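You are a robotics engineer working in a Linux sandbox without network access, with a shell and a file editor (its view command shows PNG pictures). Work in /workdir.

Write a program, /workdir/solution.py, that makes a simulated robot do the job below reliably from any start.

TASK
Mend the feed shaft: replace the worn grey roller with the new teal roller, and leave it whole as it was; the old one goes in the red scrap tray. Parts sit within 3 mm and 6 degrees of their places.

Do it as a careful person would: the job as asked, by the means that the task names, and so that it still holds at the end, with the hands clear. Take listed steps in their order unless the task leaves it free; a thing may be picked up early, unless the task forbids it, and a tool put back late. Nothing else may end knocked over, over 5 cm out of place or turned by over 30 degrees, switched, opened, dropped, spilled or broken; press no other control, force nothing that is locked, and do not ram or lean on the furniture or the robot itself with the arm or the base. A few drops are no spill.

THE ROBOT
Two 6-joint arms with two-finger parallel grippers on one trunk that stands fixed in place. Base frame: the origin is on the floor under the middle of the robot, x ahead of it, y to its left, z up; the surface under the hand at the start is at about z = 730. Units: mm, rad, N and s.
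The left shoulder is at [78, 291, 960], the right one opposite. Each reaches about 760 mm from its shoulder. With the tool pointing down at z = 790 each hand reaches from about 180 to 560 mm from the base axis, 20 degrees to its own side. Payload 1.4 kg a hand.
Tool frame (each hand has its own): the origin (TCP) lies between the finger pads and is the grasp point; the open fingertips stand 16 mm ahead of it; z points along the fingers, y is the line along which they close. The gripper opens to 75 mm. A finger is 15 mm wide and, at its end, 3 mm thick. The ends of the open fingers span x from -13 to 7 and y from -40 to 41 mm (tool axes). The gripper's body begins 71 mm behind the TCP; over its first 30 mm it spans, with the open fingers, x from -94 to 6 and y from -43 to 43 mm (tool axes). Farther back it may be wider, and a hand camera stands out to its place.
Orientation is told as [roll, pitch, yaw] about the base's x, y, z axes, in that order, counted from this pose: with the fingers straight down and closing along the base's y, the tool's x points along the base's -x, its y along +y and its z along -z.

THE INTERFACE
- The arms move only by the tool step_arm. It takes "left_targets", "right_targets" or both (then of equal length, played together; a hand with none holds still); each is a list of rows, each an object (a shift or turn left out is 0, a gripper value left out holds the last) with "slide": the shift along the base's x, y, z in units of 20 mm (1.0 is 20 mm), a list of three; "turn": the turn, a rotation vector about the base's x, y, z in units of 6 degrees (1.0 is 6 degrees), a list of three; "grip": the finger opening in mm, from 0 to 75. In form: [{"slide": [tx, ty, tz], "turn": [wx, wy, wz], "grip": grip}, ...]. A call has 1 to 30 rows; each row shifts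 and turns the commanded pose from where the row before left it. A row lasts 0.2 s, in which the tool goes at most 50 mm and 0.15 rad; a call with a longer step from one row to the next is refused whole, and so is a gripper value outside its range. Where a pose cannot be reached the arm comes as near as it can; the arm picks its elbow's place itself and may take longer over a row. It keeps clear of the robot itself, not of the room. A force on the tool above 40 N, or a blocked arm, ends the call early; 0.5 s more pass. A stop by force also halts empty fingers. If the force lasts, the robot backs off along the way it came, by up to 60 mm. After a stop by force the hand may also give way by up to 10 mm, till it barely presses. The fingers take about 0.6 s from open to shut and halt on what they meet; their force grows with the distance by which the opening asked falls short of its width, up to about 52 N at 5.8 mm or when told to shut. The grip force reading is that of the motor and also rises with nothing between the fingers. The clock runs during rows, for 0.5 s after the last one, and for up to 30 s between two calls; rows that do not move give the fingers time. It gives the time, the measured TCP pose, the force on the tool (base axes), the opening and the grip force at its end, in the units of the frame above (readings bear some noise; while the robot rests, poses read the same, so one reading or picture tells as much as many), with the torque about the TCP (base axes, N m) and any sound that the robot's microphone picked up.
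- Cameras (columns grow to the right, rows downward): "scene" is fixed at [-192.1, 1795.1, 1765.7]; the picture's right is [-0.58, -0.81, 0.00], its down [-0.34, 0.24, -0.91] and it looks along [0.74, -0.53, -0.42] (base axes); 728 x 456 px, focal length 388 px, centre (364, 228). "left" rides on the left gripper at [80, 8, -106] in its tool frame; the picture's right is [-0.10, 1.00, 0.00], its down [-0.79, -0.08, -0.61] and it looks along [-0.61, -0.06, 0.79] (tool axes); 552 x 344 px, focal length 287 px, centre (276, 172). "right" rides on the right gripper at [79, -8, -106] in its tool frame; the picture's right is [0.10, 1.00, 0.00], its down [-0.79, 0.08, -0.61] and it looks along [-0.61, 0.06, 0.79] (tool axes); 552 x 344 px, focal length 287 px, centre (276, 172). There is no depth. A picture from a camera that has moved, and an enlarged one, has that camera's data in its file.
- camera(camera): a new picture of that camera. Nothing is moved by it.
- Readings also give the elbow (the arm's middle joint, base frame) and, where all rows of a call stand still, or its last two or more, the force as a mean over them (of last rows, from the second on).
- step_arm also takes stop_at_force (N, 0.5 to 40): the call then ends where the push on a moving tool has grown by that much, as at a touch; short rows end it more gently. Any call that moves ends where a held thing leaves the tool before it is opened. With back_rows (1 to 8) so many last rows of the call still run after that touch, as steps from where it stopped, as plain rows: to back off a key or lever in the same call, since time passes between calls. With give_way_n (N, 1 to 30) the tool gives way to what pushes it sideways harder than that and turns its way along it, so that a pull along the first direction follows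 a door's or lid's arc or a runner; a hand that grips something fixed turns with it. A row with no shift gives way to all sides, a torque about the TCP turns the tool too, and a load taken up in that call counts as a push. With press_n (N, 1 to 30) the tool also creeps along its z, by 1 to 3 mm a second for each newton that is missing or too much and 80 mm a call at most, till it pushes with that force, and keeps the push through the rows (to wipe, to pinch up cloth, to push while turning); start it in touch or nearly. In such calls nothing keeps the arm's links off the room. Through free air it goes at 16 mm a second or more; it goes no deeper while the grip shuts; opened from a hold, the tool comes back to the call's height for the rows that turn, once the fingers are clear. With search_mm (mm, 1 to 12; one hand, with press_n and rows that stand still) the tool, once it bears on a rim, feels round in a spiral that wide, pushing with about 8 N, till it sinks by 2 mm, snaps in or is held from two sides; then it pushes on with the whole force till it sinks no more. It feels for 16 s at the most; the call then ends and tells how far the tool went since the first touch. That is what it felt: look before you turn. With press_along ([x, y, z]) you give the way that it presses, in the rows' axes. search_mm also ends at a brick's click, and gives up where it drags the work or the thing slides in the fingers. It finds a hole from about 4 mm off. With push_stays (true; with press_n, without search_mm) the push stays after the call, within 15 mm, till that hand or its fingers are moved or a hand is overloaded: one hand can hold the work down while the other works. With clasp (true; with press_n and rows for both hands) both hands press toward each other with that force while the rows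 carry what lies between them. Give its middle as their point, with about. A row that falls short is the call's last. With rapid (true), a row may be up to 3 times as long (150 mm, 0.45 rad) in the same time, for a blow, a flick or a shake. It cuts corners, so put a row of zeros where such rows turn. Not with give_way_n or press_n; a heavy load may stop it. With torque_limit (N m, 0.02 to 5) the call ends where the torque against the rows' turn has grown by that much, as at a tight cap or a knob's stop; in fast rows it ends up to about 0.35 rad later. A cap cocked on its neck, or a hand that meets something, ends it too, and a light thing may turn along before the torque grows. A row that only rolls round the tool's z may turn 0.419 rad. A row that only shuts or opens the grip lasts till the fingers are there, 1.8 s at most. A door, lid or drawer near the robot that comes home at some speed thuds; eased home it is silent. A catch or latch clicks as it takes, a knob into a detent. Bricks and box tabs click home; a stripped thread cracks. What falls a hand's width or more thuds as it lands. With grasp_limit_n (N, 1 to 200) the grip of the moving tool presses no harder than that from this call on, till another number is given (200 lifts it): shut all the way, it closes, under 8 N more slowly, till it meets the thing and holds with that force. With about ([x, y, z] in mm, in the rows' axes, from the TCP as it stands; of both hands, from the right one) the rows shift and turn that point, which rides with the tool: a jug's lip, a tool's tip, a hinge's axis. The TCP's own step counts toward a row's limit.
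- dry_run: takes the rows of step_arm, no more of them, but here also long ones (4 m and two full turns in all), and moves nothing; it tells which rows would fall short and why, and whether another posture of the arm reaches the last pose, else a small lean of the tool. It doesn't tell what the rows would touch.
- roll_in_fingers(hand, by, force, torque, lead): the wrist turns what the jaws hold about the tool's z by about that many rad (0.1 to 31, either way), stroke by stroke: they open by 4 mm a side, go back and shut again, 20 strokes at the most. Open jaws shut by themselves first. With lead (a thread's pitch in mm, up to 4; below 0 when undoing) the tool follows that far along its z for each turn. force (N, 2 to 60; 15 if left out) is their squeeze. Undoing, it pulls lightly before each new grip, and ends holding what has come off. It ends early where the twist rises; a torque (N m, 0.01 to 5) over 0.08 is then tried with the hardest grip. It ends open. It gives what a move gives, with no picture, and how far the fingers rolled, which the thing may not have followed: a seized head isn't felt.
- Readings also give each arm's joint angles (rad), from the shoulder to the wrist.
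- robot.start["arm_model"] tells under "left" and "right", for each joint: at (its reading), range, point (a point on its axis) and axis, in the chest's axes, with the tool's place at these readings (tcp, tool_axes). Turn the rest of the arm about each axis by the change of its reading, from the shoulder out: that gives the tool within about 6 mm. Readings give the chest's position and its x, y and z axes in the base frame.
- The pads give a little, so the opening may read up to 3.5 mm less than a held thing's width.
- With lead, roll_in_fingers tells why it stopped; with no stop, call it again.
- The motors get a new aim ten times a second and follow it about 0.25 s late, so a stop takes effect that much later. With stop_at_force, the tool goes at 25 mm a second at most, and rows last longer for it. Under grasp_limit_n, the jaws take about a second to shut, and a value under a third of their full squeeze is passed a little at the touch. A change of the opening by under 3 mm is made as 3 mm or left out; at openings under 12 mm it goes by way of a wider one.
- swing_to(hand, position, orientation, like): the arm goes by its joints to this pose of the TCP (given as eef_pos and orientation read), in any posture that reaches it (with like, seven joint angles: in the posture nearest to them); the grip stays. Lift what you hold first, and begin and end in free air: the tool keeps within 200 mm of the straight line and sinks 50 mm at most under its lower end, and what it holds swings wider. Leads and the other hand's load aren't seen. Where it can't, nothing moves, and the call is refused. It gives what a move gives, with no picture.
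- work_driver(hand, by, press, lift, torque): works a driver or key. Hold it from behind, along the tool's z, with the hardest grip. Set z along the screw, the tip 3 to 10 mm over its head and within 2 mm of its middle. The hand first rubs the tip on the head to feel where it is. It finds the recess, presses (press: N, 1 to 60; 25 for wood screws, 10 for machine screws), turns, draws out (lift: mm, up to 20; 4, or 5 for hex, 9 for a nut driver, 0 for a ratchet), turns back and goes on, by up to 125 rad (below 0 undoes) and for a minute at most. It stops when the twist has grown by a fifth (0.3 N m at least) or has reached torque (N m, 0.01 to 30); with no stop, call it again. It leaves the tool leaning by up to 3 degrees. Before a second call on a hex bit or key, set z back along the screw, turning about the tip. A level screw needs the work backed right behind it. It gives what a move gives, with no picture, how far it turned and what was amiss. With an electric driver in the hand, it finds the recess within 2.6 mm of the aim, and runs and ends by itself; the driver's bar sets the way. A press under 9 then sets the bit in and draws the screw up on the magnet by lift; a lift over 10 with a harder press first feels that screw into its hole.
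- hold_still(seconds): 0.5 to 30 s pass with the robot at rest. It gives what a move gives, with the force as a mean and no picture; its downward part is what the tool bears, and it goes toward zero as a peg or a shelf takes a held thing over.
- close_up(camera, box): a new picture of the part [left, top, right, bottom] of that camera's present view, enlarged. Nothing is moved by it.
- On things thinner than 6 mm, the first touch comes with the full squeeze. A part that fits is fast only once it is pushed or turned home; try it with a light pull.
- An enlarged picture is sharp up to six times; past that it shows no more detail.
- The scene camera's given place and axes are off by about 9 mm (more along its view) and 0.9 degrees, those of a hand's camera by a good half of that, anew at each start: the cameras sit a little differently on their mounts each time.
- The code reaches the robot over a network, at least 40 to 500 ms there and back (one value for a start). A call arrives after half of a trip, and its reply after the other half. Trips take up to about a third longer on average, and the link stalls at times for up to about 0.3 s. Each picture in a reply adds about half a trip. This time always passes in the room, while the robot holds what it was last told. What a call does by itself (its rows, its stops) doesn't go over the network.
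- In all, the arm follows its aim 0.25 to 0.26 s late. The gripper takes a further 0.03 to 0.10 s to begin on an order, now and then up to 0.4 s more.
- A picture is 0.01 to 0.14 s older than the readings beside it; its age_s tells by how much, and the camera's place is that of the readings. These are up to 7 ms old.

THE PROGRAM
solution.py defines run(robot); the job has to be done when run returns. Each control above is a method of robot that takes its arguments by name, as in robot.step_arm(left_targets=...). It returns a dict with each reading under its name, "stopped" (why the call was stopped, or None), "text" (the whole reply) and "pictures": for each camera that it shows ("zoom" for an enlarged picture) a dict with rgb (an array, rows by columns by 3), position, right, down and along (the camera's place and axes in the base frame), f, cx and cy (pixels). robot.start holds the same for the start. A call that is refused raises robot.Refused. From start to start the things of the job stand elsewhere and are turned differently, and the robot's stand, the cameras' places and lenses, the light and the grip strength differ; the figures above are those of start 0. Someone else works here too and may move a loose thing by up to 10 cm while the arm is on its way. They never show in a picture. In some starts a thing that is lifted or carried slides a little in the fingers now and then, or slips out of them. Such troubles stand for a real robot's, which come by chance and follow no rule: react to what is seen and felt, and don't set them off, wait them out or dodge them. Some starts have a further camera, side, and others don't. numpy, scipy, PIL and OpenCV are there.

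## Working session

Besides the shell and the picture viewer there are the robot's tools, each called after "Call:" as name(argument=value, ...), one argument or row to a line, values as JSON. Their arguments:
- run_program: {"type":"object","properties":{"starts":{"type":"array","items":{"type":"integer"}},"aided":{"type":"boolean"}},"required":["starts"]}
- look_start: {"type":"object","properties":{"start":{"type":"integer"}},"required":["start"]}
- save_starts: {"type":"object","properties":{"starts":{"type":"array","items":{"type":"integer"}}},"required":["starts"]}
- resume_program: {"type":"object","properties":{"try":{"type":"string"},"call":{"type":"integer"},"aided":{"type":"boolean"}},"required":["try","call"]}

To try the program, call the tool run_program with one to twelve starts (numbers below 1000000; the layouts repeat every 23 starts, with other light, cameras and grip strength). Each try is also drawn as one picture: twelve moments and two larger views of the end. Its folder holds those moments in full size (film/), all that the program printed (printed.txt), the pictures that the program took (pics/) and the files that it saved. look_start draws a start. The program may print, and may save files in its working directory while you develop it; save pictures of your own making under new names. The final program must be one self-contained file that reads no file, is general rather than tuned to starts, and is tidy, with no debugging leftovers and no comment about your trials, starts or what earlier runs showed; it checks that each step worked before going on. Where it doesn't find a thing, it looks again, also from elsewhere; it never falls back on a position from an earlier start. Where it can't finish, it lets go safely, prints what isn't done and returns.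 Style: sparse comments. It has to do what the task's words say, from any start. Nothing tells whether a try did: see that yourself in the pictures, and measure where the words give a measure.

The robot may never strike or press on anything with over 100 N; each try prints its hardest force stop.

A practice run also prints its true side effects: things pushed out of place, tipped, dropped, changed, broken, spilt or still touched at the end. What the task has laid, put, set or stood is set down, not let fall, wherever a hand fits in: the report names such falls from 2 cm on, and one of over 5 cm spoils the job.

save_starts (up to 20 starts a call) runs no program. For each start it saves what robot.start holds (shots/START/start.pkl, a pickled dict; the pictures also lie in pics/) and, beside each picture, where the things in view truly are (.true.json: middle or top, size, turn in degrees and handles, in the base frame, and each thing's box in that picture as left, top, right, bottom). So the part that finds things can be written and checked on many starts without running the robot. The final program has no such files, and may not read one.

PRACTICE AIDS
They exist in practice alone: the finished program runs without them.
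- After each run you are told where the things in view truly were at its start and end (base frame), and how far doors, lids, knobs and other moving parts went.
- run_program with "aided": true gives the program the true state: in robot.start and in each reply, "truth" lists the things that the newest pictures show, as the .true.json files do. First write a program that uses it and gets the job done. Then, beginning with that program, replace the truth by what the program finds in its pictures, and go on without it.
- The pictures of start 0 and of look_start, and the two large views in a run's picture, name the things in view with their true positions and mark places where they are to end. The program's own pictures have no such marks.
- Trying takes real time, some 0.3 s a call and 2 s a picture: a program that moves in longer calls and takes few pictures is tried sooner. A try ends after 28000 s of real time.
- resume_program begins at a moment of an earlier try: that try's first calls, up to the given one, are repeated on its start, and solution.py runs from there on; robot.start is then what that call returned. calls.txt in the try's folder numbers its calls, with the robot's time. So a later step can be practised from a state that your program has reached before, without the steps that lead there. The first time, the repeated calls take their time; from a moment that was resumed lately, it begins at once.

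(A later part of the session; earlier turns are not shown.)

View /workdir/v/b.png

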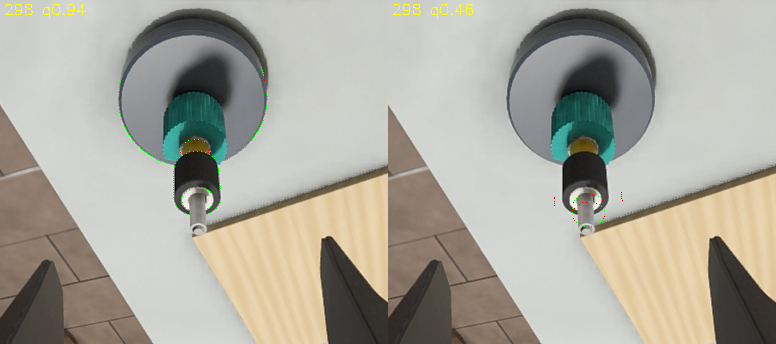

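View /workdir/v/a.png

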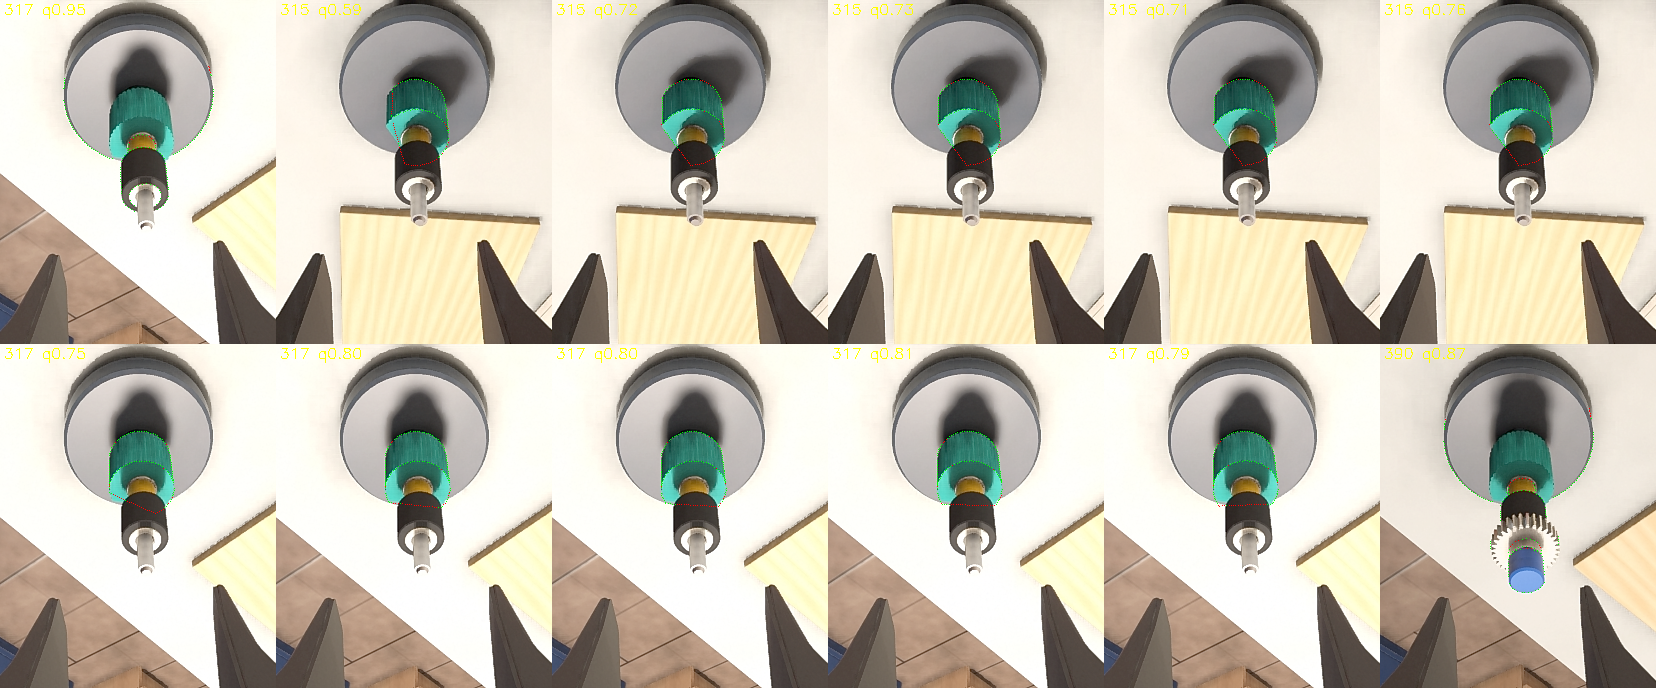

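```bash
cd /workdir && wc -l src/*.py && cat build.sh
```

```text
  178 src/a_base.py
  230 src/b_shapes.py
  439 src/c_sight.py
  231 src/d_hand.py
  257 src/e_cell.py
  241 src/f_plan.py
  445 src/g_job.py
 2021 total
#!/bin/bash
# usage: build.sh [extra files appended]
cd /workdir
python3 - "$@" <<'PY'
import sys,glob
parts=[open(f).read().strip('\n') for f in sorted(glob.glob('src/*.py'))]
open('lib.py','w').write('\n\n\n'.join(parts)+'\n')
open('solution.py','w').write('\n\n\n'.join(parts+[open(f).read().strip('\n') for f in sys.argv[1:]])+'\n')
PY
python3 -c "import solution"
```

```bash
cd /workdir && cat src/a_base.py src/e_cell.py
```

```text
"""Replace the worn roller of the feed shaft and put the shaft together again.

World frame: the robot's base frame, with each arm's joint errors calibrated out by sight.
A part's frame has its origin at the middle of its lower end, z along its axis and x toward its flat.
"""
from collections import namedtuple
from copy import copy
from dataclasses import dataclass
from functools import cached_property, lru_cache, partial, reduce
from itertools import combinations, islice, product

import cv2
import numpy as np
from scipy.optimize import least_squares
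from scipy.spatial import ConvexHull, KDTree
from scipy.spatial.transform import Rotation

TABLE = 730.0
UP = np.array([0.0, 0.0, 1.0])
CAMERA, WRIST = np.array([80, 0, -106]), np.array([0, 0, -210])  # in tool axes
JOINTS = [0, 1, 3, 4, 5, 6]
JOINT_STIFFNESS = np.array([300, 300, 300, 22, 22, 22.0])  # N m / rad
LEAST_ELBOW_BEND = 0.48
rad = np.radians


class Trouble(Exception):
    pass


def norm(v):
    return np.sqrt(np.square(v).sum(-1))


def unit(v):
    return v / np.maximum(norm(v), 1e-9)[..., None]


def wrap(angle):
    return (angle + np.pi) % (2 * np.pi) - np.pi


def heading(angle):
    return np.array([np.cos(angle), np.sin(angle), 0.0])


def bearing(v):
    return np.arctan2(v[1], v[0])


def spin(vector):
    return cv2.Rodrigues(np.asarray(vector, float))[0]


def spin_of(matrix):
    return Rotation.from_matrix(matrix).as_rotvec()


def swing(a, b):
    """The smallest rotation that takes direction a to direction b."""
    axis = np.cross(a, b)
    return spin(unit(axis) * np.arctan2(norm(axis), a @ b))


def attitude(yaw, pitch, roll=0.0):
    """Tool axes with the fingers leaning from straight down toward yaw, then rolled about themselves."""
    return spin(UP * yaw) @ spin([0, -pitch, 0]) @ np.diag([-1.0, 1, -1]) @ spin(UP * roll)


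class Pose:
    def __init__(self, p=(0, 0, 0), R=np.eye(3)):
        self.p, self.R = np.array(p, float), np.array(R, float)

    def __call__(self, points):
        return np.asarray(points, float) @ self.R.T + self.p

    def __mul__(self, other):
        return Pose(self(other.p), self.R @ other.R)

    def __add__(self, shift):
        return Pose(self.p + shift, self.R)

    def __sub__(self, shift):
        return Pose(self.p - shift, self.R)

    @property
    def inv(self):
        return Pose(-self.p @ self.R, self.R.T)

    @property
    def axis(self):
        return self.R[:, 2]

    @property
    def yaw(self):
        return bearing(swing(self.axis, UP) @ self.R[:, 0])

    def nudged(self, x):
        """Shifted by x[:3] and turned by x[3:], both in its own axes."""
        return self * Pose(x[:3], spin(x[3:]))

    def turned(self, angle):
        return Pose(self.p, self.R @ spin(UP * angle))

    def toward(self, other, share):
        return Pose(self.p + share * (other.p - self.p), spin(share * spin_of(other.R @ self.R.T)) @ self.R)


def alike(a, b, distance, angle):
    return norm(a.p - b.p) < distance and np.trace(a.R.T @ b.R) > 1 + 2 * np.cos(angle)


def upright(p, yaw=0.0):
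    return Pose(p, spin(UP * yaw))


def stands(place):
    return place.axis[2] > np.cos(rad(8))


class Arm:
    def __init__(self, model, chest):
        self.at = np.array(model["at"])[JOINTS]
        self.low, self.high = np.array(model["range"])[JOINTS].T
        self.points = chest(model["point"])[JOINTS]
        self.axes = unit(np.array(model["axis"])[JOINTS] @ chest.R.T)
        self.tool = chest * Pose(model["tcp"], Rotation.from_matrix(np.array(model["tool_axes"]).T).as_matrix())
        self.missed = []

    def chain(self, q):
        """The tool's pose, and the places and directions of the joints' axes."""
        link, points, axes = Pose(), [], []
        for point, axis, angle in zip(self.points, self.axes, q - self.at):
            points.append(link(point))
            axes.append(link.R @ axis)
            turn = spin(axis * angle)
            link = link * Pose(point - turn @ point, turn)
        return link * self.tool, points, axes

    def forward(self, q):
        """The tool's pose and its Jacobian."""
        tool, points, axes = self.chain(q)
        return tool, np.hstack([np.cross(axes, tool.p - points), axes]).T

    def inverse(self, goal):
        """Joint angles for a pose, and by how much they miss it."""
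        q = self.at.copy()
        q[0] += self.axes[0][2] * wrap(bearing(goal.p - self.points[0]) - bearing(self.points[3] - self.points[0]))
        q[3:] = 0.7, np.pi / 2, 0
        weight = np.array([1, 1, 1, 200, 200, 200])
        for _ in range(30):
            tool, jacobian = self.forward(q)
            miss = weight * np.r_[goal.p - tool.p, spin_of(goal.R @ tool.R.T)]
            if norm(miss) < 0.02:
                break
            jacobian = jacobian * weight[:, None]
            step = np.linalg.solve(jacobian.T @ jacobian + 20 * np.eye(6), jacobian.T @ miss)
            q = np.clip(q + step * min(1, 0.5 / np.abs(step).max()), self.low, self.high)
        return q, norm(miss)

    def skeleton(self, goal):
        """Points along the arm's links when the tool is at the goal."""
        joints = [*self.chain(self.inverse(goal)[0])[1], goal(-90 * UP)]
        return np.linspace(joints[:-1], joints[1:], 12).reshape(-1, 3)

    def meets_body(self, goal, margin=0):
        camera, wrist = goal([CAMERA, WRIST])
        return (camera[0] < 205 + margin and camera[2] < 900 + margin or goal.p[0] < 230 + margin and goal.p[2] < 870
                or norm((camera - self.points[0])[:2]) < 115 + margin and camera[2] < 1020 or wrist[0] < 110 + margin)

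    def reaches(self, goal, margin=0.1):
        if (self.meets_body(goal, 200 * margin) or norm(goal(WRIST) - self.points[0]) > 560
                or any(alike(goal, pose, 40, 0.25) for pose in self.missed)):
            return False
        q, miss = self.inverse(goal)
        return miss < 1 and min(*(q - self.low), *(self.high - q), q[2] - LEAST_ELBOW_BEND) > margin


class Cell:
    """What is known of the table, and the ways to find it out."""

    def __init__(self, robot):
        self.sounds = ["snap"]  # the cap's snaps and pops so far; it starts out fast
        self.hands = self.left, self.right = Hand(robot, "left", self.sounds), Hand(robot, "right", self.sounds)
        self.left.other, self.right.other = self.right, self.left
        self.stand = self.tray = self.table = None
        self.stack = [WORN] + MENDED[1:]
        self.places, self.last_seen = {}, {}
        self.tried, self.avoided = [], []  # places searched in vain, and places where something was in the way
        self.setbacks = 0

    @property
    def variation(self):
        """From -1 to 1, another after each setback, so that a second look is from elsewhere."""
        return np.sin(2.4 * self.setbacks)

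    @property
    def cap_fast(self):
        return self.sounds[-1] == "snap"

    def seat(self, part, height=None):
        return self.stand * Pose(UP * (part.seat if height is None else height))

    def scan(self):
        """Pictures of the whole table, as (hand, shot)."""
        scans = []
        for hand in self.hands:
            side = np.sign(hand.shoulder[1])
            for yaw, pitch in ((15, 3), (25, 28), (-15, 20)):
                place = [290, side * (190 + 50 * self.variation), TABLE + 260]
                hand.travel(Pose(place, attitude(rad(-side * yaw), rad(pitch))))
                scans.append((hand, hand.shoot()))
        return scans

    def past_stand(self, view):
        """The view, told that the stand hides what lies behind it."""
        return view.without(grid((22, 22), (22, 22), (68, 68)) + self.stand.p + 68 * UP)

    def survey(self):
        scans = self.scan()
        middle, reach = np.array([500, 0, TABLE]), (210, 360)
        for place in search([hand.view(shot) for hand, shot in scans], unkeyed(assembly(self.stack)), middle, reach):
            sightings = self.calibrate(place)
            if sightings:
                break
        else:
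            raise Trouble("the feed shaft wasn't found")
        close = [hand.view(shot) for hand, shot, _ in sightings]
        self.turn_stand(close, [hand.drift(shot.q) * shot.read * stand for hand, shot, stand in sightings])
        views = [self.past_stand(hand.view(shot)) for hand, shot in scans]
        self.table = TableMap(views + [self.past_stand(view) for view in close], self.stand)
        self.tray = self.tray_in(views, middle)
        for point in self.candidates(views, NEW)[:1]:
            self.last_seen[NEW] = point

    def calibrate(self, place):
        """Looks at the stand from several sides and calibrates both arms on it."""
        shape, sightings = unkeyed(assembly(self.stack)), []
        for hand in self.hands:
            shots, stand = [], Pose(place)
            for pitch, turn, back, height in ((8, 0, 130, 170), (29, 29, 110, 120), (46, 0, 130, 90),
                                              (29, -29, 110, 120), (29, 0, 90, 130)):
                yaw = hand.yaw_to(stand.p) + rad(turn + 10 * self.variation)
                goal = Pose(stand.p + height * UP - back * heading(yaw), attitude(yaw, rad(pitch)))
                if not hand.arm.reaches(goal, 0.05):
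                    continue
                hand.move(goal) if shots else hand.travel(goal)
                shot = hand.shoot(stand(60 * UP), 210)
                found = track(hand.view(shot), shape, stand, 25 if shots else 55, (30, 30, 0.1, 0.01), 0.06)
                if found:
                    shots.append(shot)
                    stand = found
                elif not shots:
                    break
            if len(shots) < 3:
                return None
            hand.calibrate_mount(shots)
            for shot in shots:
                found = track(hand.view(shot), shape, stand, 25, (30, 30, 0.1, 0.01), 0.06)
                sightings += [(hand, shot, shot.read.inv * found)] if found else []
        place, error = calibrate_joints(self.hands, sightings, place)
        if error > 1.5:
            raise Trouble("the views of the shaft don't agree")
        self.stand = Pose(place)
        return sightings

    def turn_stand(self, views, poses):
        """Finds which way the shaft's flat faces from the flat of the roller on it."""
        shape = assembly(self.stack)
        poses = [Pose(pose.p, swing(UP, pose.axis)) for pose in poses]
        turn = best_turn(views, [s if s.radius > s.flat > 5 else s._replace(edges="") for s in shape], poses)
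        fits = [fit([view], shape, pose.turned(turn), (3, 3, 0.02, 0.2)) for view, pose in zip(views, poses)]
        self.stand = upright(self.stand.p, turn + np.median([wrap(found.pose.yaw - turn) for found in fits]))

    def unknown_ground(self, points):
        """Which points are over something other than table, board or tray that may be tall, being far enough off."""
        far = norm(points[:, :2]) > norm(self.stand.p[:2]) - 20
        return far & self.table.foreign[self.table.index(points)] & ~self.over_tray(points, 40)

    def over_tray(self, points, margin):
        tray = np.inf if self.tray is None else self.tray
        return norm((points - tray)[..., :2]) < 60 + margin

    def clear_above(self, points):
        return not (self.unknown_ground(points) & (points[:, 2] < TABLE + 285)).any()

    def face(self, hand, point, turn=0.0, distance=330):
        """Brings the hand's camera to bear on a point from above, if it can."""
        for away in (distance, 410, 490):
            for pose in hand.viewpoints(point, away, rad(turn + 12 * self.variation)):
                if self.clear_above(pose(gripper_points(75))):
                    hand.travel(pose)
                    return True
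        return False

    def sight_stand(self, hand):
        """Updates the stand's pose from a new picture, which it returns."""
        view = hand.look(self.stand(62 * UP), 175)
        found = track(view, assembly(self.stack), upright([*self.stand.p[:2], TABLE], self.stand.yaw), 10,
                      (5, 3, 0.01, 0.001))
        if not found:
            raise Trouble("the shaft isn't where it was")
        self.stand = found
        if WORN in self.stack and GEAR in self.stack:
            self.stand = found.turned(self.stand_turn(view))
        return view

    def flat_turn(self, view, roller):
        """How far a roller on the shaft is turned from the stand."""
        fits = [fit([view], [roller.body], self.seat(roller).turned(turn), (0.7, 1, 0.001, 0.2))
                for turn in rad([-16, -8, 0, 8, 16])]
        return wrap(max(fits, key=lambda found: found.evidence).pose.yaw - self.stand.yaw)

    def stand_turn(self, view):
        """How far the stand has turned: roughly by the worn roller's flat, finely by the gear's teeth."""
        rough = 0.6 * self.flat_turn(view, WORN)
        gear = fit([view], GEAR.solids[:2], self.seat(GEAR).turned(rough), (0.5, 1, 0.001, 0.001)).pose
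        return rough + tooth_phase(view, gear)

    def seated(self, view, part):
        solids = [solid for solid in part.solids if solid.edges != "o"]
        found = fit([view], solids, hunt(view, solids, self.seat(part), 2), (0.5, 1.5, 0.001, 0.05))
        near = norm(found.pose.p - self.seat(part).p) < 4
        return near and found.quality > 0.4 and colour_share(view, solids, found.pose)[0] > 0.5

    def find_stand(self):
        """Finds the stand again, and whether a missing part has come down its shaft; returns the views of it."""
        hand, shape, old = self.left, unkeyed(assembly(self.stack)), np.r_[self.stand.p[:2], TABLE]
        views, poses = [], []
        for turn in (25, -25):
            self.face(hand, self.stand(70 * UP), turn, 290)
            places = [self.stand.p] if poses else [old] + search([hand.look()], shape, old, (120, 120), 2)
            for place in places:
                view = hand.look(place + 62 * UP, 190)
                found = track(view, shape, upright(place, self.stand.yaw), 12, (10, 2, 0.01, 0.001))
                if found:
                    self.stand, views, poses = found, views + [view], poses + [found]
                    break
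        if not poses:
            raise Trouble("the feed shaft wasn't found again")
        if self.stack and norm(self.stand.p - old) > 8:
            self.turn_stand(views, poses)
        for part in [WORN] + MENDED:
            if self.is_lost(part) and part.seat == MENDED[len(self.stack) % 5].seat and self.seated(views[-1], part):
                self.stack.append(part)
        return views

    def is_lost(self, part):
        return part not in [*self.stack, *self.places, self.left.load, self.right.load]

    @staticmethod
    def tray_in(views, near):
        """The middle of the scrap tray, from the view that shows it most completely."""
        best = (0.35, None)
        for view in views:
            pixels = blob(view, "red", near)
            if pixels is not None:
                points = view.at_height(pixels, TABLE + 20)[:, :2].astype(np.float32)
                centre, sides, _ = cv2.minAreaRect(points)
                misfit = np.abs(np.array(sides) / 128 - 1).max()
                if misfit < best[0]:
                    best = (misfit, np.r_[centre, TABLE + 4])
        return best[1]

    def find_tray(self, hand):
        tray = self.tray
        for _ in range(3):
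            if tray is None:
                tray = self.tray_in([owner.view(shot) for owner, shot in self.scan()], self.stand.p)
            if tray is not None and self.face(hand, tray, distance=380):
                expected, tray = tray, self.tray_in([hand.look()], tray)
                if tray is not None and norm(tray - expected) < 25:
                    self.tray = tray
                    return
        raise Trouble("the scrap tray wasn't found")

    def candidates(self, views, part):
        """Where the part may lie, the likeliest first."""
        cells = (grid((270, 3), (570, 3), (0, 1)) + [470, 0, TABLE]).reshape(181, -1, 3)
        weights = 1.0 * (norm(cells - self.stand.p) > 30)
        weights *= np.min([norm((cells - hand.shoulder)[..., :2]) for hand in self.hands], 0) < 690
        if part.colour not in HUES:
            known = [place(other.corners) for other, place in self.places.items()] + [self.stand(corners_of(STAND))]
            views = [reduce(View.without, known, view) for view in views]
            room, board = self.table.at(cells)
            weights *= np.where(self.over_tray(cells, 55) | (board > -12), 1, np.clip(room / 24, 0.05, 1))
            weights *= np.clip((norm(cells - self.stand.p) - 45) / 25, 0, 1)
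        for point in self.tried:
            weights[norm((cells - point)[..., :2]) < 25] *= 0.3
        if part in self.last_seen:
            weights /= 1 + (norm((cells - self.last_seen[part])[..., :2]) / 200) ** 2
        return likely_places(views, part, cells + (part.middle + 2 * UP), weights)

    def two_views(self, point):
        """Close views of a point from different sides, as (hand, view)."""
        for hand, turn in product(sorted(self.hands, key=lambda hand: norm(hand.shoulder - point)), (-30, 30)):
            if self.face(hand, point, turn):
                view = self.past_stand(hand.look(point, 110))
                if view.shows(point[None])[0]:
                    yield hand, view

    def inspect(self, part, point):
        """Notes the part's pose if two views show it near the point."""
        for _ in range(2):
            views = list(islice(self.two_views(point), 2))
            found = recognise([view for _, view in views], part, point) if len(views) == 2 else None
            if found is None or not -12 < part.foot(found)[2] - TABLE < 26:
                return False
            expected, point = point, found(part.middle)
            if norm(point - expected) < 18:
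                break
        if part is GEAR and stands(found):
            view = views[-1][0].look(point, 50)
            found = track(view, unkeyed(part.solids), found, 5, (3, 1, 0.001, 0.001))
            if not found:
                return False
            found = found.turned(key_turn(view, found))
            found = found.turned(tooth_phase(view, found))
        self.places[part] = found
        return True

    def find(self, part):
        """Looks for a part where it was last seen, then all over the table."""
        if part in self.last_seen and self.inspect(part, self.last_seen[part]):
            return
        views = [self.past_stand(hand.view(shot)) for hand, shot in self.scan()]
        for point in self.candidates(views, part):
            if self.inspect(part, point):
                return self.tried.clear()
            self.tried.append(point)
        raise Trouble(f"the {part.name} wasn't found")

    def lose(self, part, point):
        self.places.pop(part, None)
        self.last_seen[part] = np.r_[point[:2], TABLE + 4] + part.middle
```

```bash
cd /workdir && cat src/g_job.py
```

```text
class Job(Planner):
    def __init__(self, robot):
        super().__init__(robot)
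        self.watched = self.askew = False

    @staticmethod
    def fit_load(hand, view, start):
        """The load may slide between the pads; it is taken to have swung there only where that is plain."""
        spread = (3, 3, 0.001, 0.03 if hand.load.flatted else 0.001)
        steady = fit([view], hand.load.solids, start, spread)
        swung = fit([view], hand.load.solids, steady.pose, spread, hinge=hand.pose.R[:, 1])
        angle, gain = norm(swung.pose.axis - steady.pose.axis), swung.evidence - steady.evidence
        return swung if angle > rad(4) and gain > 0.08 * steady.count else steady

    def see_load(self, hand):
        """Measures how the load sits in the fingers."""
        part, tool = hand.load, hand.pose
        view = hand.look((tool * hand.seen)(part.middle), 80)
        best, most = tool * hand.seen, 0
        for turn, reach in [(0, 5)] + [(turn, 20) for turn in range(-40, 41, 8)]:
            pose = tool * Pose(TIP / 2, spin([0, rad(turn), 0])) * Pose(-TIP / 2) * hand.seen
            shifts = grid((reach, 0.7), (0.7, 0.7), (reach, 0.7)) @ tool.R.T
            found = self.fit_load(hand, view, pose + shifts[match(view, part.solids, pose, shifts).argmax()])
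            moved = norm(found.pose(part.middle) - tool(hand.seen(part.middle)))
            evidence = found.evidence - found.count * (0.1 + moved / 100 + abs(turn) / 300)
            if evidence > most and (moved < 6 or colour_share(view, part.solids, found.pose)[0] > 0.5):
                best, most = found.pose, evidence
                if reach == 5 and found.quality > 0.55:
                    break
        hand.seen = hand.held = tool.inv * best

    def sight(self, hand, part):
        """Updates the pose of a loose part from close by, and tells whether it is still there."""
        place = self.places[part]
        view = hand.look(place(part.middle), 100)
        turn = 0.1 if part.flatted or abs(place.axis[2]) < 0.9 else 0.001
        found = track(view, part.solids, place, 22, (8, 1.5, 0.002, turn))
        if found and norm(found.p - place.p) < (8 if part is GEAR else 15):
            self.places[part] = found.turned(tooth_phase(view, found)) if part is GEAR and stands(found) else found
        else:
            self.lose(part, (found or place)(part.middle))
        return part in self.places

    def pick(self, hand, part, grasp):
        hand.grip(grasp.width + OPENING)
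        hand.travel(self.places[part] * grasp.tool + 45 * UP)
        if not self.sight(hand, part):
            raise Trouble(f"the {part.name} isn't where it was")
        place = self.places[part]
        tool = place * grasp.tool
        self.lose(part, place(part.middle))
        hand.move(tool + 32 * UP, step=12)
        hand.approach(tool, 10 * UP)
        hand.close_on(part, place)
        hand.move(tool + 40 * UP, step=12)
        self.see_load(hand)

    def lower(self, hand, place, clearance):
        """Lowers the load from a clearance above the place, and lets go once it bears on something."""
        part, axes = hand.load, hand.carrying(place).R
        hand.travel(hand.carrying(place) + (clearance + 20) * UP)
        self.see_load(hand)
        if not stands(place):
            place = part.resting(part.foot(place), axes @ hand.held.R)
        hand.move(hand.carrying(place) + clearance * UP, step=5)
        if hand.touch_down(hand.carrying(place)) > 14:
            self.avoided.append(place(part.middle))
            raise Trouble(f"something is in the way of the {part.name}")
        self.places[part] = part.resting(part.foot(hand.pose * hand.held), settled(part, place.R))
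        hand.grip(hand.gap + OPENING)
        hand.move(hand.pose + 48 * UP, step=15)

    def set_down(self, hand, place):
        part = hand.load
        self.lower(hand, place, 12)
        key_unsure = part is GEAR and WORN not in self.stack
        if key_unsure or not (stands(place) and self.sight(hand, part)):
            self.lose(part, place(part.middle))
            self.find(part)

    def park(self, hand):
        part = hand.load
        for pitch in all_release_pitches(part, hand.held) + [rad(25)]:
            for place in self.landings(hand, part, hand.held, hand.gap, pitch, self.spots(part)):
                return self.set_down(hand, place)
        raise Trouble(f"there is no room for the {part.name}")

    def make_ready(self, part):
        """Moves a loose part till it can be taken as suits where it belongs, and returns that hand and grasp."""
        for _ in range(5):
            taker = self.taker(part, self.places[part], self.suiting(part))
            if taker:
                hand, grasp, self.places[part] = taker
                return hand, grasp
            hand, grasp, place = self.plan_relay(part)
            self.pick(hand, part, grasp)
            self.set_down(hand, place)
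        raise Trouble(f"the {part.name} can't be taken the right way round")

    def fetch(self, part):
        hand, grasp = self.make_ready(part)
        self.pick(hand, part, grasp)
        return hand

    def hold_stand(self, hand):
        """Brings the shut fingertips onto the stand's foot and returns their pose."""
        tool = self.holding_pose(hand)
        way = heading(bearing(tool.axis))
        hand.grip(0)
        hand.travel(tool + (90 * UP - 60 * way), alone=False)
        hand.approach(tool + 3 * UP, 8 * UP - 12 * way, 2)
        for force in (5, 15):
            hand.move(tool, push=-force * UP, step=5, learn=0)
        return tool

    def free_stand(self, hand, tool):
        way = heading(bearing(tool.axis))
        hand.move(tool + 3 * UP, step=5)
        hand.move(tool + (10 * UP - 15 * way), tool + (90 * UP - 90 * way))
        hand.grip(75)
        hand.withdraw()

    def pull_cap(self, hand, holding):
        tool = hand.pose
        for force in range(4, 56, 3):
            if force % 9 == 4 and hand.other.force[2] < 28:
                hand.other.move(holding, push=-(24 + force / 2) * UP, step=5, learn=0)
            hand.move(tool + force / 6 * UP, push=force * UP, step=3, learn=0, rest=2)
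            if hand.pose.p[2] - tool.p[2] > 12:
                return self.sounds.append("pop")
        raise Trouble("the cap doesn't come off")

    def reach_for(self, part):
        """Brings the left hand's open fingers up to the topmost part on the shaft, and returns their grasp."""
        for hand, grasp in self.shaft_grasps(part, [self.left]):
            hand.grip(grasp.width + OPENING)
            tool = self.seat(part) * grasp.tool
            hand.travel(tool - 50 * heading(facing(tool)))
            self.sight_stand(hand)
            return grasp
        raise Trouble("the shaft is out of reach")

    def take_hold(self, part, grasp):
        tool = self.seat(part) * grasp.tool
        self.left.approach(tool, -12 * heading(facing(tool)))
        self.left.close_on(part, self.seat(part))
        self.stack.pop()

    def take_off(self, part):
        """Lifts the topmost part off the shaft with the left hand; for the cap, the right one holds the stand down."""
        hand, grasp = self.left, self.reach_for(part)
        if part is CAP:
            holding = self.hold_stand(hand.other)
            self.sight_stand(hand)
            self.take_hold(part, grasp)
            self.pull_cap(hand, holding)
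            hand.move(hand.carrying(self.seat(part, SHAFT_TOP + 35)), step=10)
            self.free_stand(hand.other, holding)
        else:
            self.take_hold(part, grasp)
            hand.slide(hand.carrying(self.seat(part, SHAFT_TOP + 12)))
            hand.move(hand.carrying(self.seat(part, SHAFT_TOP + 35)), step=10)
        return hand

    def scrap(self, hand):
        self.see_load(hand)
        self.lower(hand, self.landing_in_tray(hand), 34)
        self.find_tray(hand)

    @property
    def scrapped(self):
        return (WORN in self.places and self.tray is not None
                and norm((self.places[WORN](WORN.middle) - self.tray)[:2]) < 50)

    def load_on_stand(self, hand):
        return self.stand.inv * hand.pose * hand.held

    def correction(self, view, part, place):
        """What puts a camera right against the stand; the part at its place hides some of that."""
        view, shape = view.without(place(part.corners)), assembly(self.stack)
        found = fit([view], shape, hunt(view, shape, self.stand, 6), (2, 1, 0.004, 0.002), prior=self.stand)
        if found.quality < 0.3:
            raise Trouble("the shaft isn't where it was")
        return self.stand * found.pose.inv

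    def gauge(self, hand):
        """Measures where the load is beside the shaft's tip, with both cameras."""
        part, place = hand.load, hand.pose * hand.seen
        view = hand.look(place.p - 20 * UP, 150)
        correction = self.correction(view, part, place)
        place = correction * place
        if self.watched:
            side_view = hand.other.look(self.stand(75 * UP), 175)
            side_view.camera = self.correction(side_view, part, place) * side_view.camera
            place = cross_check(correction(view.camera.p), side_view, part, place)
        hand.held = Pose(hand.pose.inv(place.p), hand.seen.R)

    def align(self, hand, turn):
        """Brings the load's bore over the shaft's tip."""
        def above(height):
            return hand.carrying(self.seat(hand.load, SHAFT_TOP + height).turned(turn))

        hand.move(hand.pose + UP * max(SHAFT_TOP + 8 - self.load_on_stand(hand).p[2], 0), above(14), step=5)
        self.see_load(hand)
        hand.move(above(9), step=4)
        self.gauge(hand)
        for _ in range(4):
            hand.approach(above(4), 8 * UP, tries=1)
            self.gauge(hand)
            off = self.load_on_stand(hand)
            if norm(off.p[:2]) < 1.7 and norm(off.axis[:2]) < 0.035:
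                return

    def threaded(self, hand):
        """Whether the shaft is in the load's bore; the cap goes on so little that only sight can tell."""
        if hand.load is CAP:
            self.gauge(hand)
        aside, height = (3, CAP.seat + 4.5) if hand.load is CAP else (8, THREADED)
        off = self.load_on_stand(hand).p
        return norm(off[:2]) < aside and off[2] < height

    def feel_on(self, hand):
        """Pushes the load onto the shaft's tip, lightly at first, and feels round for it if it stays on top."""
        for force, search in ((4, {}), (7, {}), (5, {"search_mm": 3.5})):
            if self.load_on_stand(hand).p[2] > THREADED:
                hand.feel_down(force, 0 if search else 20, **search)

    def ease_on(self, hand):
        """Lowers the cap bit by bit and shifts it where it rests, since a sudden drop would jolt the gear round."""
        aside, stops = 0 * UP, 0
        for _ in range(14):
            height = self.load_on_stand(hand).p[2]
            if height < CAP.seat + 2.5:
                return
            hand.move(hand.carrying(self.seat(CAP, height - 2.2)) + aside, step=0.7, learn=0)
            if self.load_on_stand(hand).p[2] > height - 0.7:
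                stops += 1
                aside = 0.8 * np.sqrt(stops) * heading(2.4 * stops)

    def thread(self, hand):
        part = hand.load
        for turn in (0, 0, 0) + (11, -11, 22, -22) * part.keyed:
            self.align(hand, rad(turn))
            (self.ease_on if part is CAP else self.feel_on)(hand)
            if self.threaded(hand):
                return
        raise Trouble(f"the {part.name} doesn't go onto the shaft")

    def push_cap(self, hand, tool, most):
        """Pushes ever harder till the cap snaps home, then works it round in case it is down but cocked."""
        pushes = [(force, 0 * UP) for force in range(4, most + 1, 4)]
        pushes += [(12, 3 * heading(facing(tool) + way)) for way in rad([0, 90, 180, 270, 0])]
        for force, aside in pushes:
            if not self.cap_fast and hand.pose.p[2] > tool.p[2] - 18:
                hand.move(tool + (aside - force / 8 * UP), push=-force * UP, step=3, learn=0, rest=2)
        for _ in range(2):
            hand.move(hand.pose + 2 * UP, step=3, learn=0)

    def sink(self, hand):
        """Lowers a threaded load to its seat; where it binds, a lighter grip lets it line up with the shaft."""
        for attempt in range(4):
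            depth = self.load_on_stand(hand).p[2] - hand.load.seat
            if depth < 3:
                return
            if attempt == 1:
                hand.squeeze(8)
            elif attempt:
                hand.rock(hand.carrying(self.seat(hand.load, hand.load.seat + depth + 2)), UP, rad(3))
            hand.feel_down(5 + attempt, depth)

    @staticmethod
    def back_off(hand):
        hand.grip(hand.gap + OPENING)
        hand.move(hand.pose + 7 * UP, hand.pose + (7 * UP - 50 * heading(facing(hand.pose))), step=15)

    def leave_on_shaft(self, hand):
        """Seats a threaded load, lets go, backs away and looks whether it sits as it should."""
        part = hand.load
        if part is CAP:
            self.push_cap(hand, hand.carrying(self.seat(part)), 24)
        else:
            self.sink(hand)
        self.lose(part, self.stand.p)
        self.back_off(hand)
        if not self.seated(self.sight_stand(hand), part):
            raise Trouble(f"the {part.name} isn't on its seat")
        self.stack.append(part)

    def watch(self, hand, lookout):
        try:
            hand.travel(lookout, alone=False)
        except Trouble:
            return False
        self.sight_stand(hand)
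        return True

    def put_on(self, hand):
        tools = [hand.carrying(self.seat(hand.load, height)) for height in (SHAFT_TOP + 28, SHAFT_TOP, hand.load.seat)]
        hand.travel(tools[0])
        hand.other.grip(75)
        lookouts = islice(self.lookouts(hand, tools, hand.gap + OPENING), 3)
        self.watched = any(self.watch(hand.other, lookout) for lookout in lookouts)
        if not self.watched:
            hand.other.withdraw()
        self.thread(hand)
        self.leave_on_shaft(hand)

    def true_up(self):
        """Turns the new roller back, and with it what rests on it, if it has turned within its key's play."""
        for tries_left in range(3 * (self.setbacks < 6), -1, -1):
            turn = np.mean([self.flat_turn(view, NEW) for view in self.find_stand()])
            self.askew = abs(turn) > rad(4)
            if not (self.askew and tries_left):
                return
            hand, grasp = self.left, self.reach_for(NEW)
            tool = self.seat(NEW).turned(turn) * grasp.tool
            hand.approach(tool, -12 * heading(facing(tool)))
            hand.squeeze(20)
            hand.move(self.stand.turned(-turn) * self.stand.inv * hand.pose, step=2, learn=0)
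            self.back_off(hand)

    def press_on_top(self):
        hand, top = self.left, (CAP.seat + CAP.length + 2) * UP
        yaw = hand.yaw_to(self.stand.p)
        above = self.stand(top + 50 * UP)
        pitch = next((pitch for pitch in rad([15, 22, 30]) if hand.arm.reaches(tip_at(above, yaw, pitch))), rad(36))
        hand.travel(tip_at(self.stand(top + 25 * UP), yaw, pitch) - 25 * heading(yaw))
        hand.grip(0)
        self.sight_stand(hand)
        tool = tip_at(self.stand(top), yaw, pitch) + 0.5 * heading(yaw)
        hand.approach(tool + 3 * UP, 9 * UP)
        self.push_cap(hand, tool, 36)
        hand.move(tool + 2 * UP, tool + 25 * UP, step=5)
        hand.grip(75)

    def press_by_sides(self):
        self.take_hold(CAP, self.reach_for(CAP))
        self.leave_on_shaft(self.left)

    def fasten_cap(self):
        for press in (self.press_on_top, self.press_by_sides) * 2:
            if not self.cap_fast:
                press()
        if not self.cap_fast:
            self.take_off(CAP)
            raise Trouble("the cap doesn't snap home")

    def retreat(self, hand):
        """Gets the hand clear of whatever it was at; a load on the shaft stays there."""
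        if hand.lost_load:
            self.lose(hand.load, hand.pose.p)
            hand.grip(2 * hand.load.body.radius + OPENING)
        if hand.load and (self.cap_fast if hand.load is CAP else self.threaded(hand)):
            self.leave_on_shaft(hand)
        tool = hand.pose
        if not hand.load and self.stand and norm((tool.p - self.stand.p)[:2]) < 45 and tool.p[2] < TABLE + 145:
            way = unit(tool.axis * [1, 1, 0])
            hand.move(tool + 4 * UP, tool + (10 * UP - 55 * way), tool + (60 * UP - 100 * way), step=8, learn=0)
        hand.move(hand.pose + UP * max(TABLE + 185 - hand.pose.p[2], 0), step=15, learn=0)
        if not hand.load:
            hand.grip(75)

    def recover(self):
        for hand in self.hands:
            self.retreat(hand)
        if self.table:
            self.find_stand()
            for hand in self.hands:
                if hand.load:
                    self.park(hand)

    def step(self):
        """Does the next thing, and tells whether the job is done."""
        if not self.table:
            self.survey()
        elif lost := [part for part in [WORN] + MENDED if self.is_lost(part)]:
            self.find(lost[0])
        elif WORN in self.stack and abs(self.places[NEW].axis[2]) < 0.5:
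            self.make_ready(NEW)  # standing it up takes room, so this comes before any part is laid out
        elif WORN in self.stack[:-1]:
            self.park(self.take_off(self.stack[-1]))
        elif not self.scrapped:
            self.find_tray(self.left)
            self.scrap(self.take_off(WORN) if WORN in self.stack else self.fetch(WORN))
        elif self.stack != MENDED:
            part = MENDED[len(self.stack)]
            if part is GEAR:
                self.true_up()
            self.put_on(self.fetch(part))
        elif not self.cap_fast:
            self.fasten_cap()
        else:
            return self.check()
        return False

    def check(self):
        """A last look at the shaft and the tray."""
        self.true_up()
        tray = self.tray
        self.find_tray(self.left)
        if norm(self.tray - tray) > 15:
            self.lose(WORN, self.tray)
        return self.scrapped

    def left_undone(self):
        if not self.scrapped:
            yield "the worn roller isn't in the scrap tray"
        for part in MENDED:
            if part not in self.stack:
                yield f"the {part.name} isn't on the shaft"
        if CAP in self.stack and not self.cap_fast:
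            yield "the cap isn't pressed home"
        if self.askew:
            yield "the new roller isn't in line with the shaft's flat"

    def work(self):
        troubled = False
        while self.setbacks < 12:
            try:
                if troubled:
                    self.recover()
                troubled = False
                if self.step():
                    return
            except (Trouble, ValueError) as trouble:
                print("Setback:", trouble)
                self.setbacks += 1
                troubled = True

    def finish(self):
        """Puts down whatever is still held and takes the hands clear."""
        for action, hand in product((self.retreat, self.park) * 3 + (Hand.withdraw,), self.hands):
            try:
                if hand.load or action != self.park:
                    action(hand)
            except (Trouble, ValueError) as trouble:
                print("Setback:", trouble)


def run(robot):
    job = Job(robot)
    job.work()
    job.finish()
    undone = list(job.left_undone())
    print("Not done: " + "; ".join(undone) if undone else "Done: the shaft is mended and the worn roller scrapped.")
```

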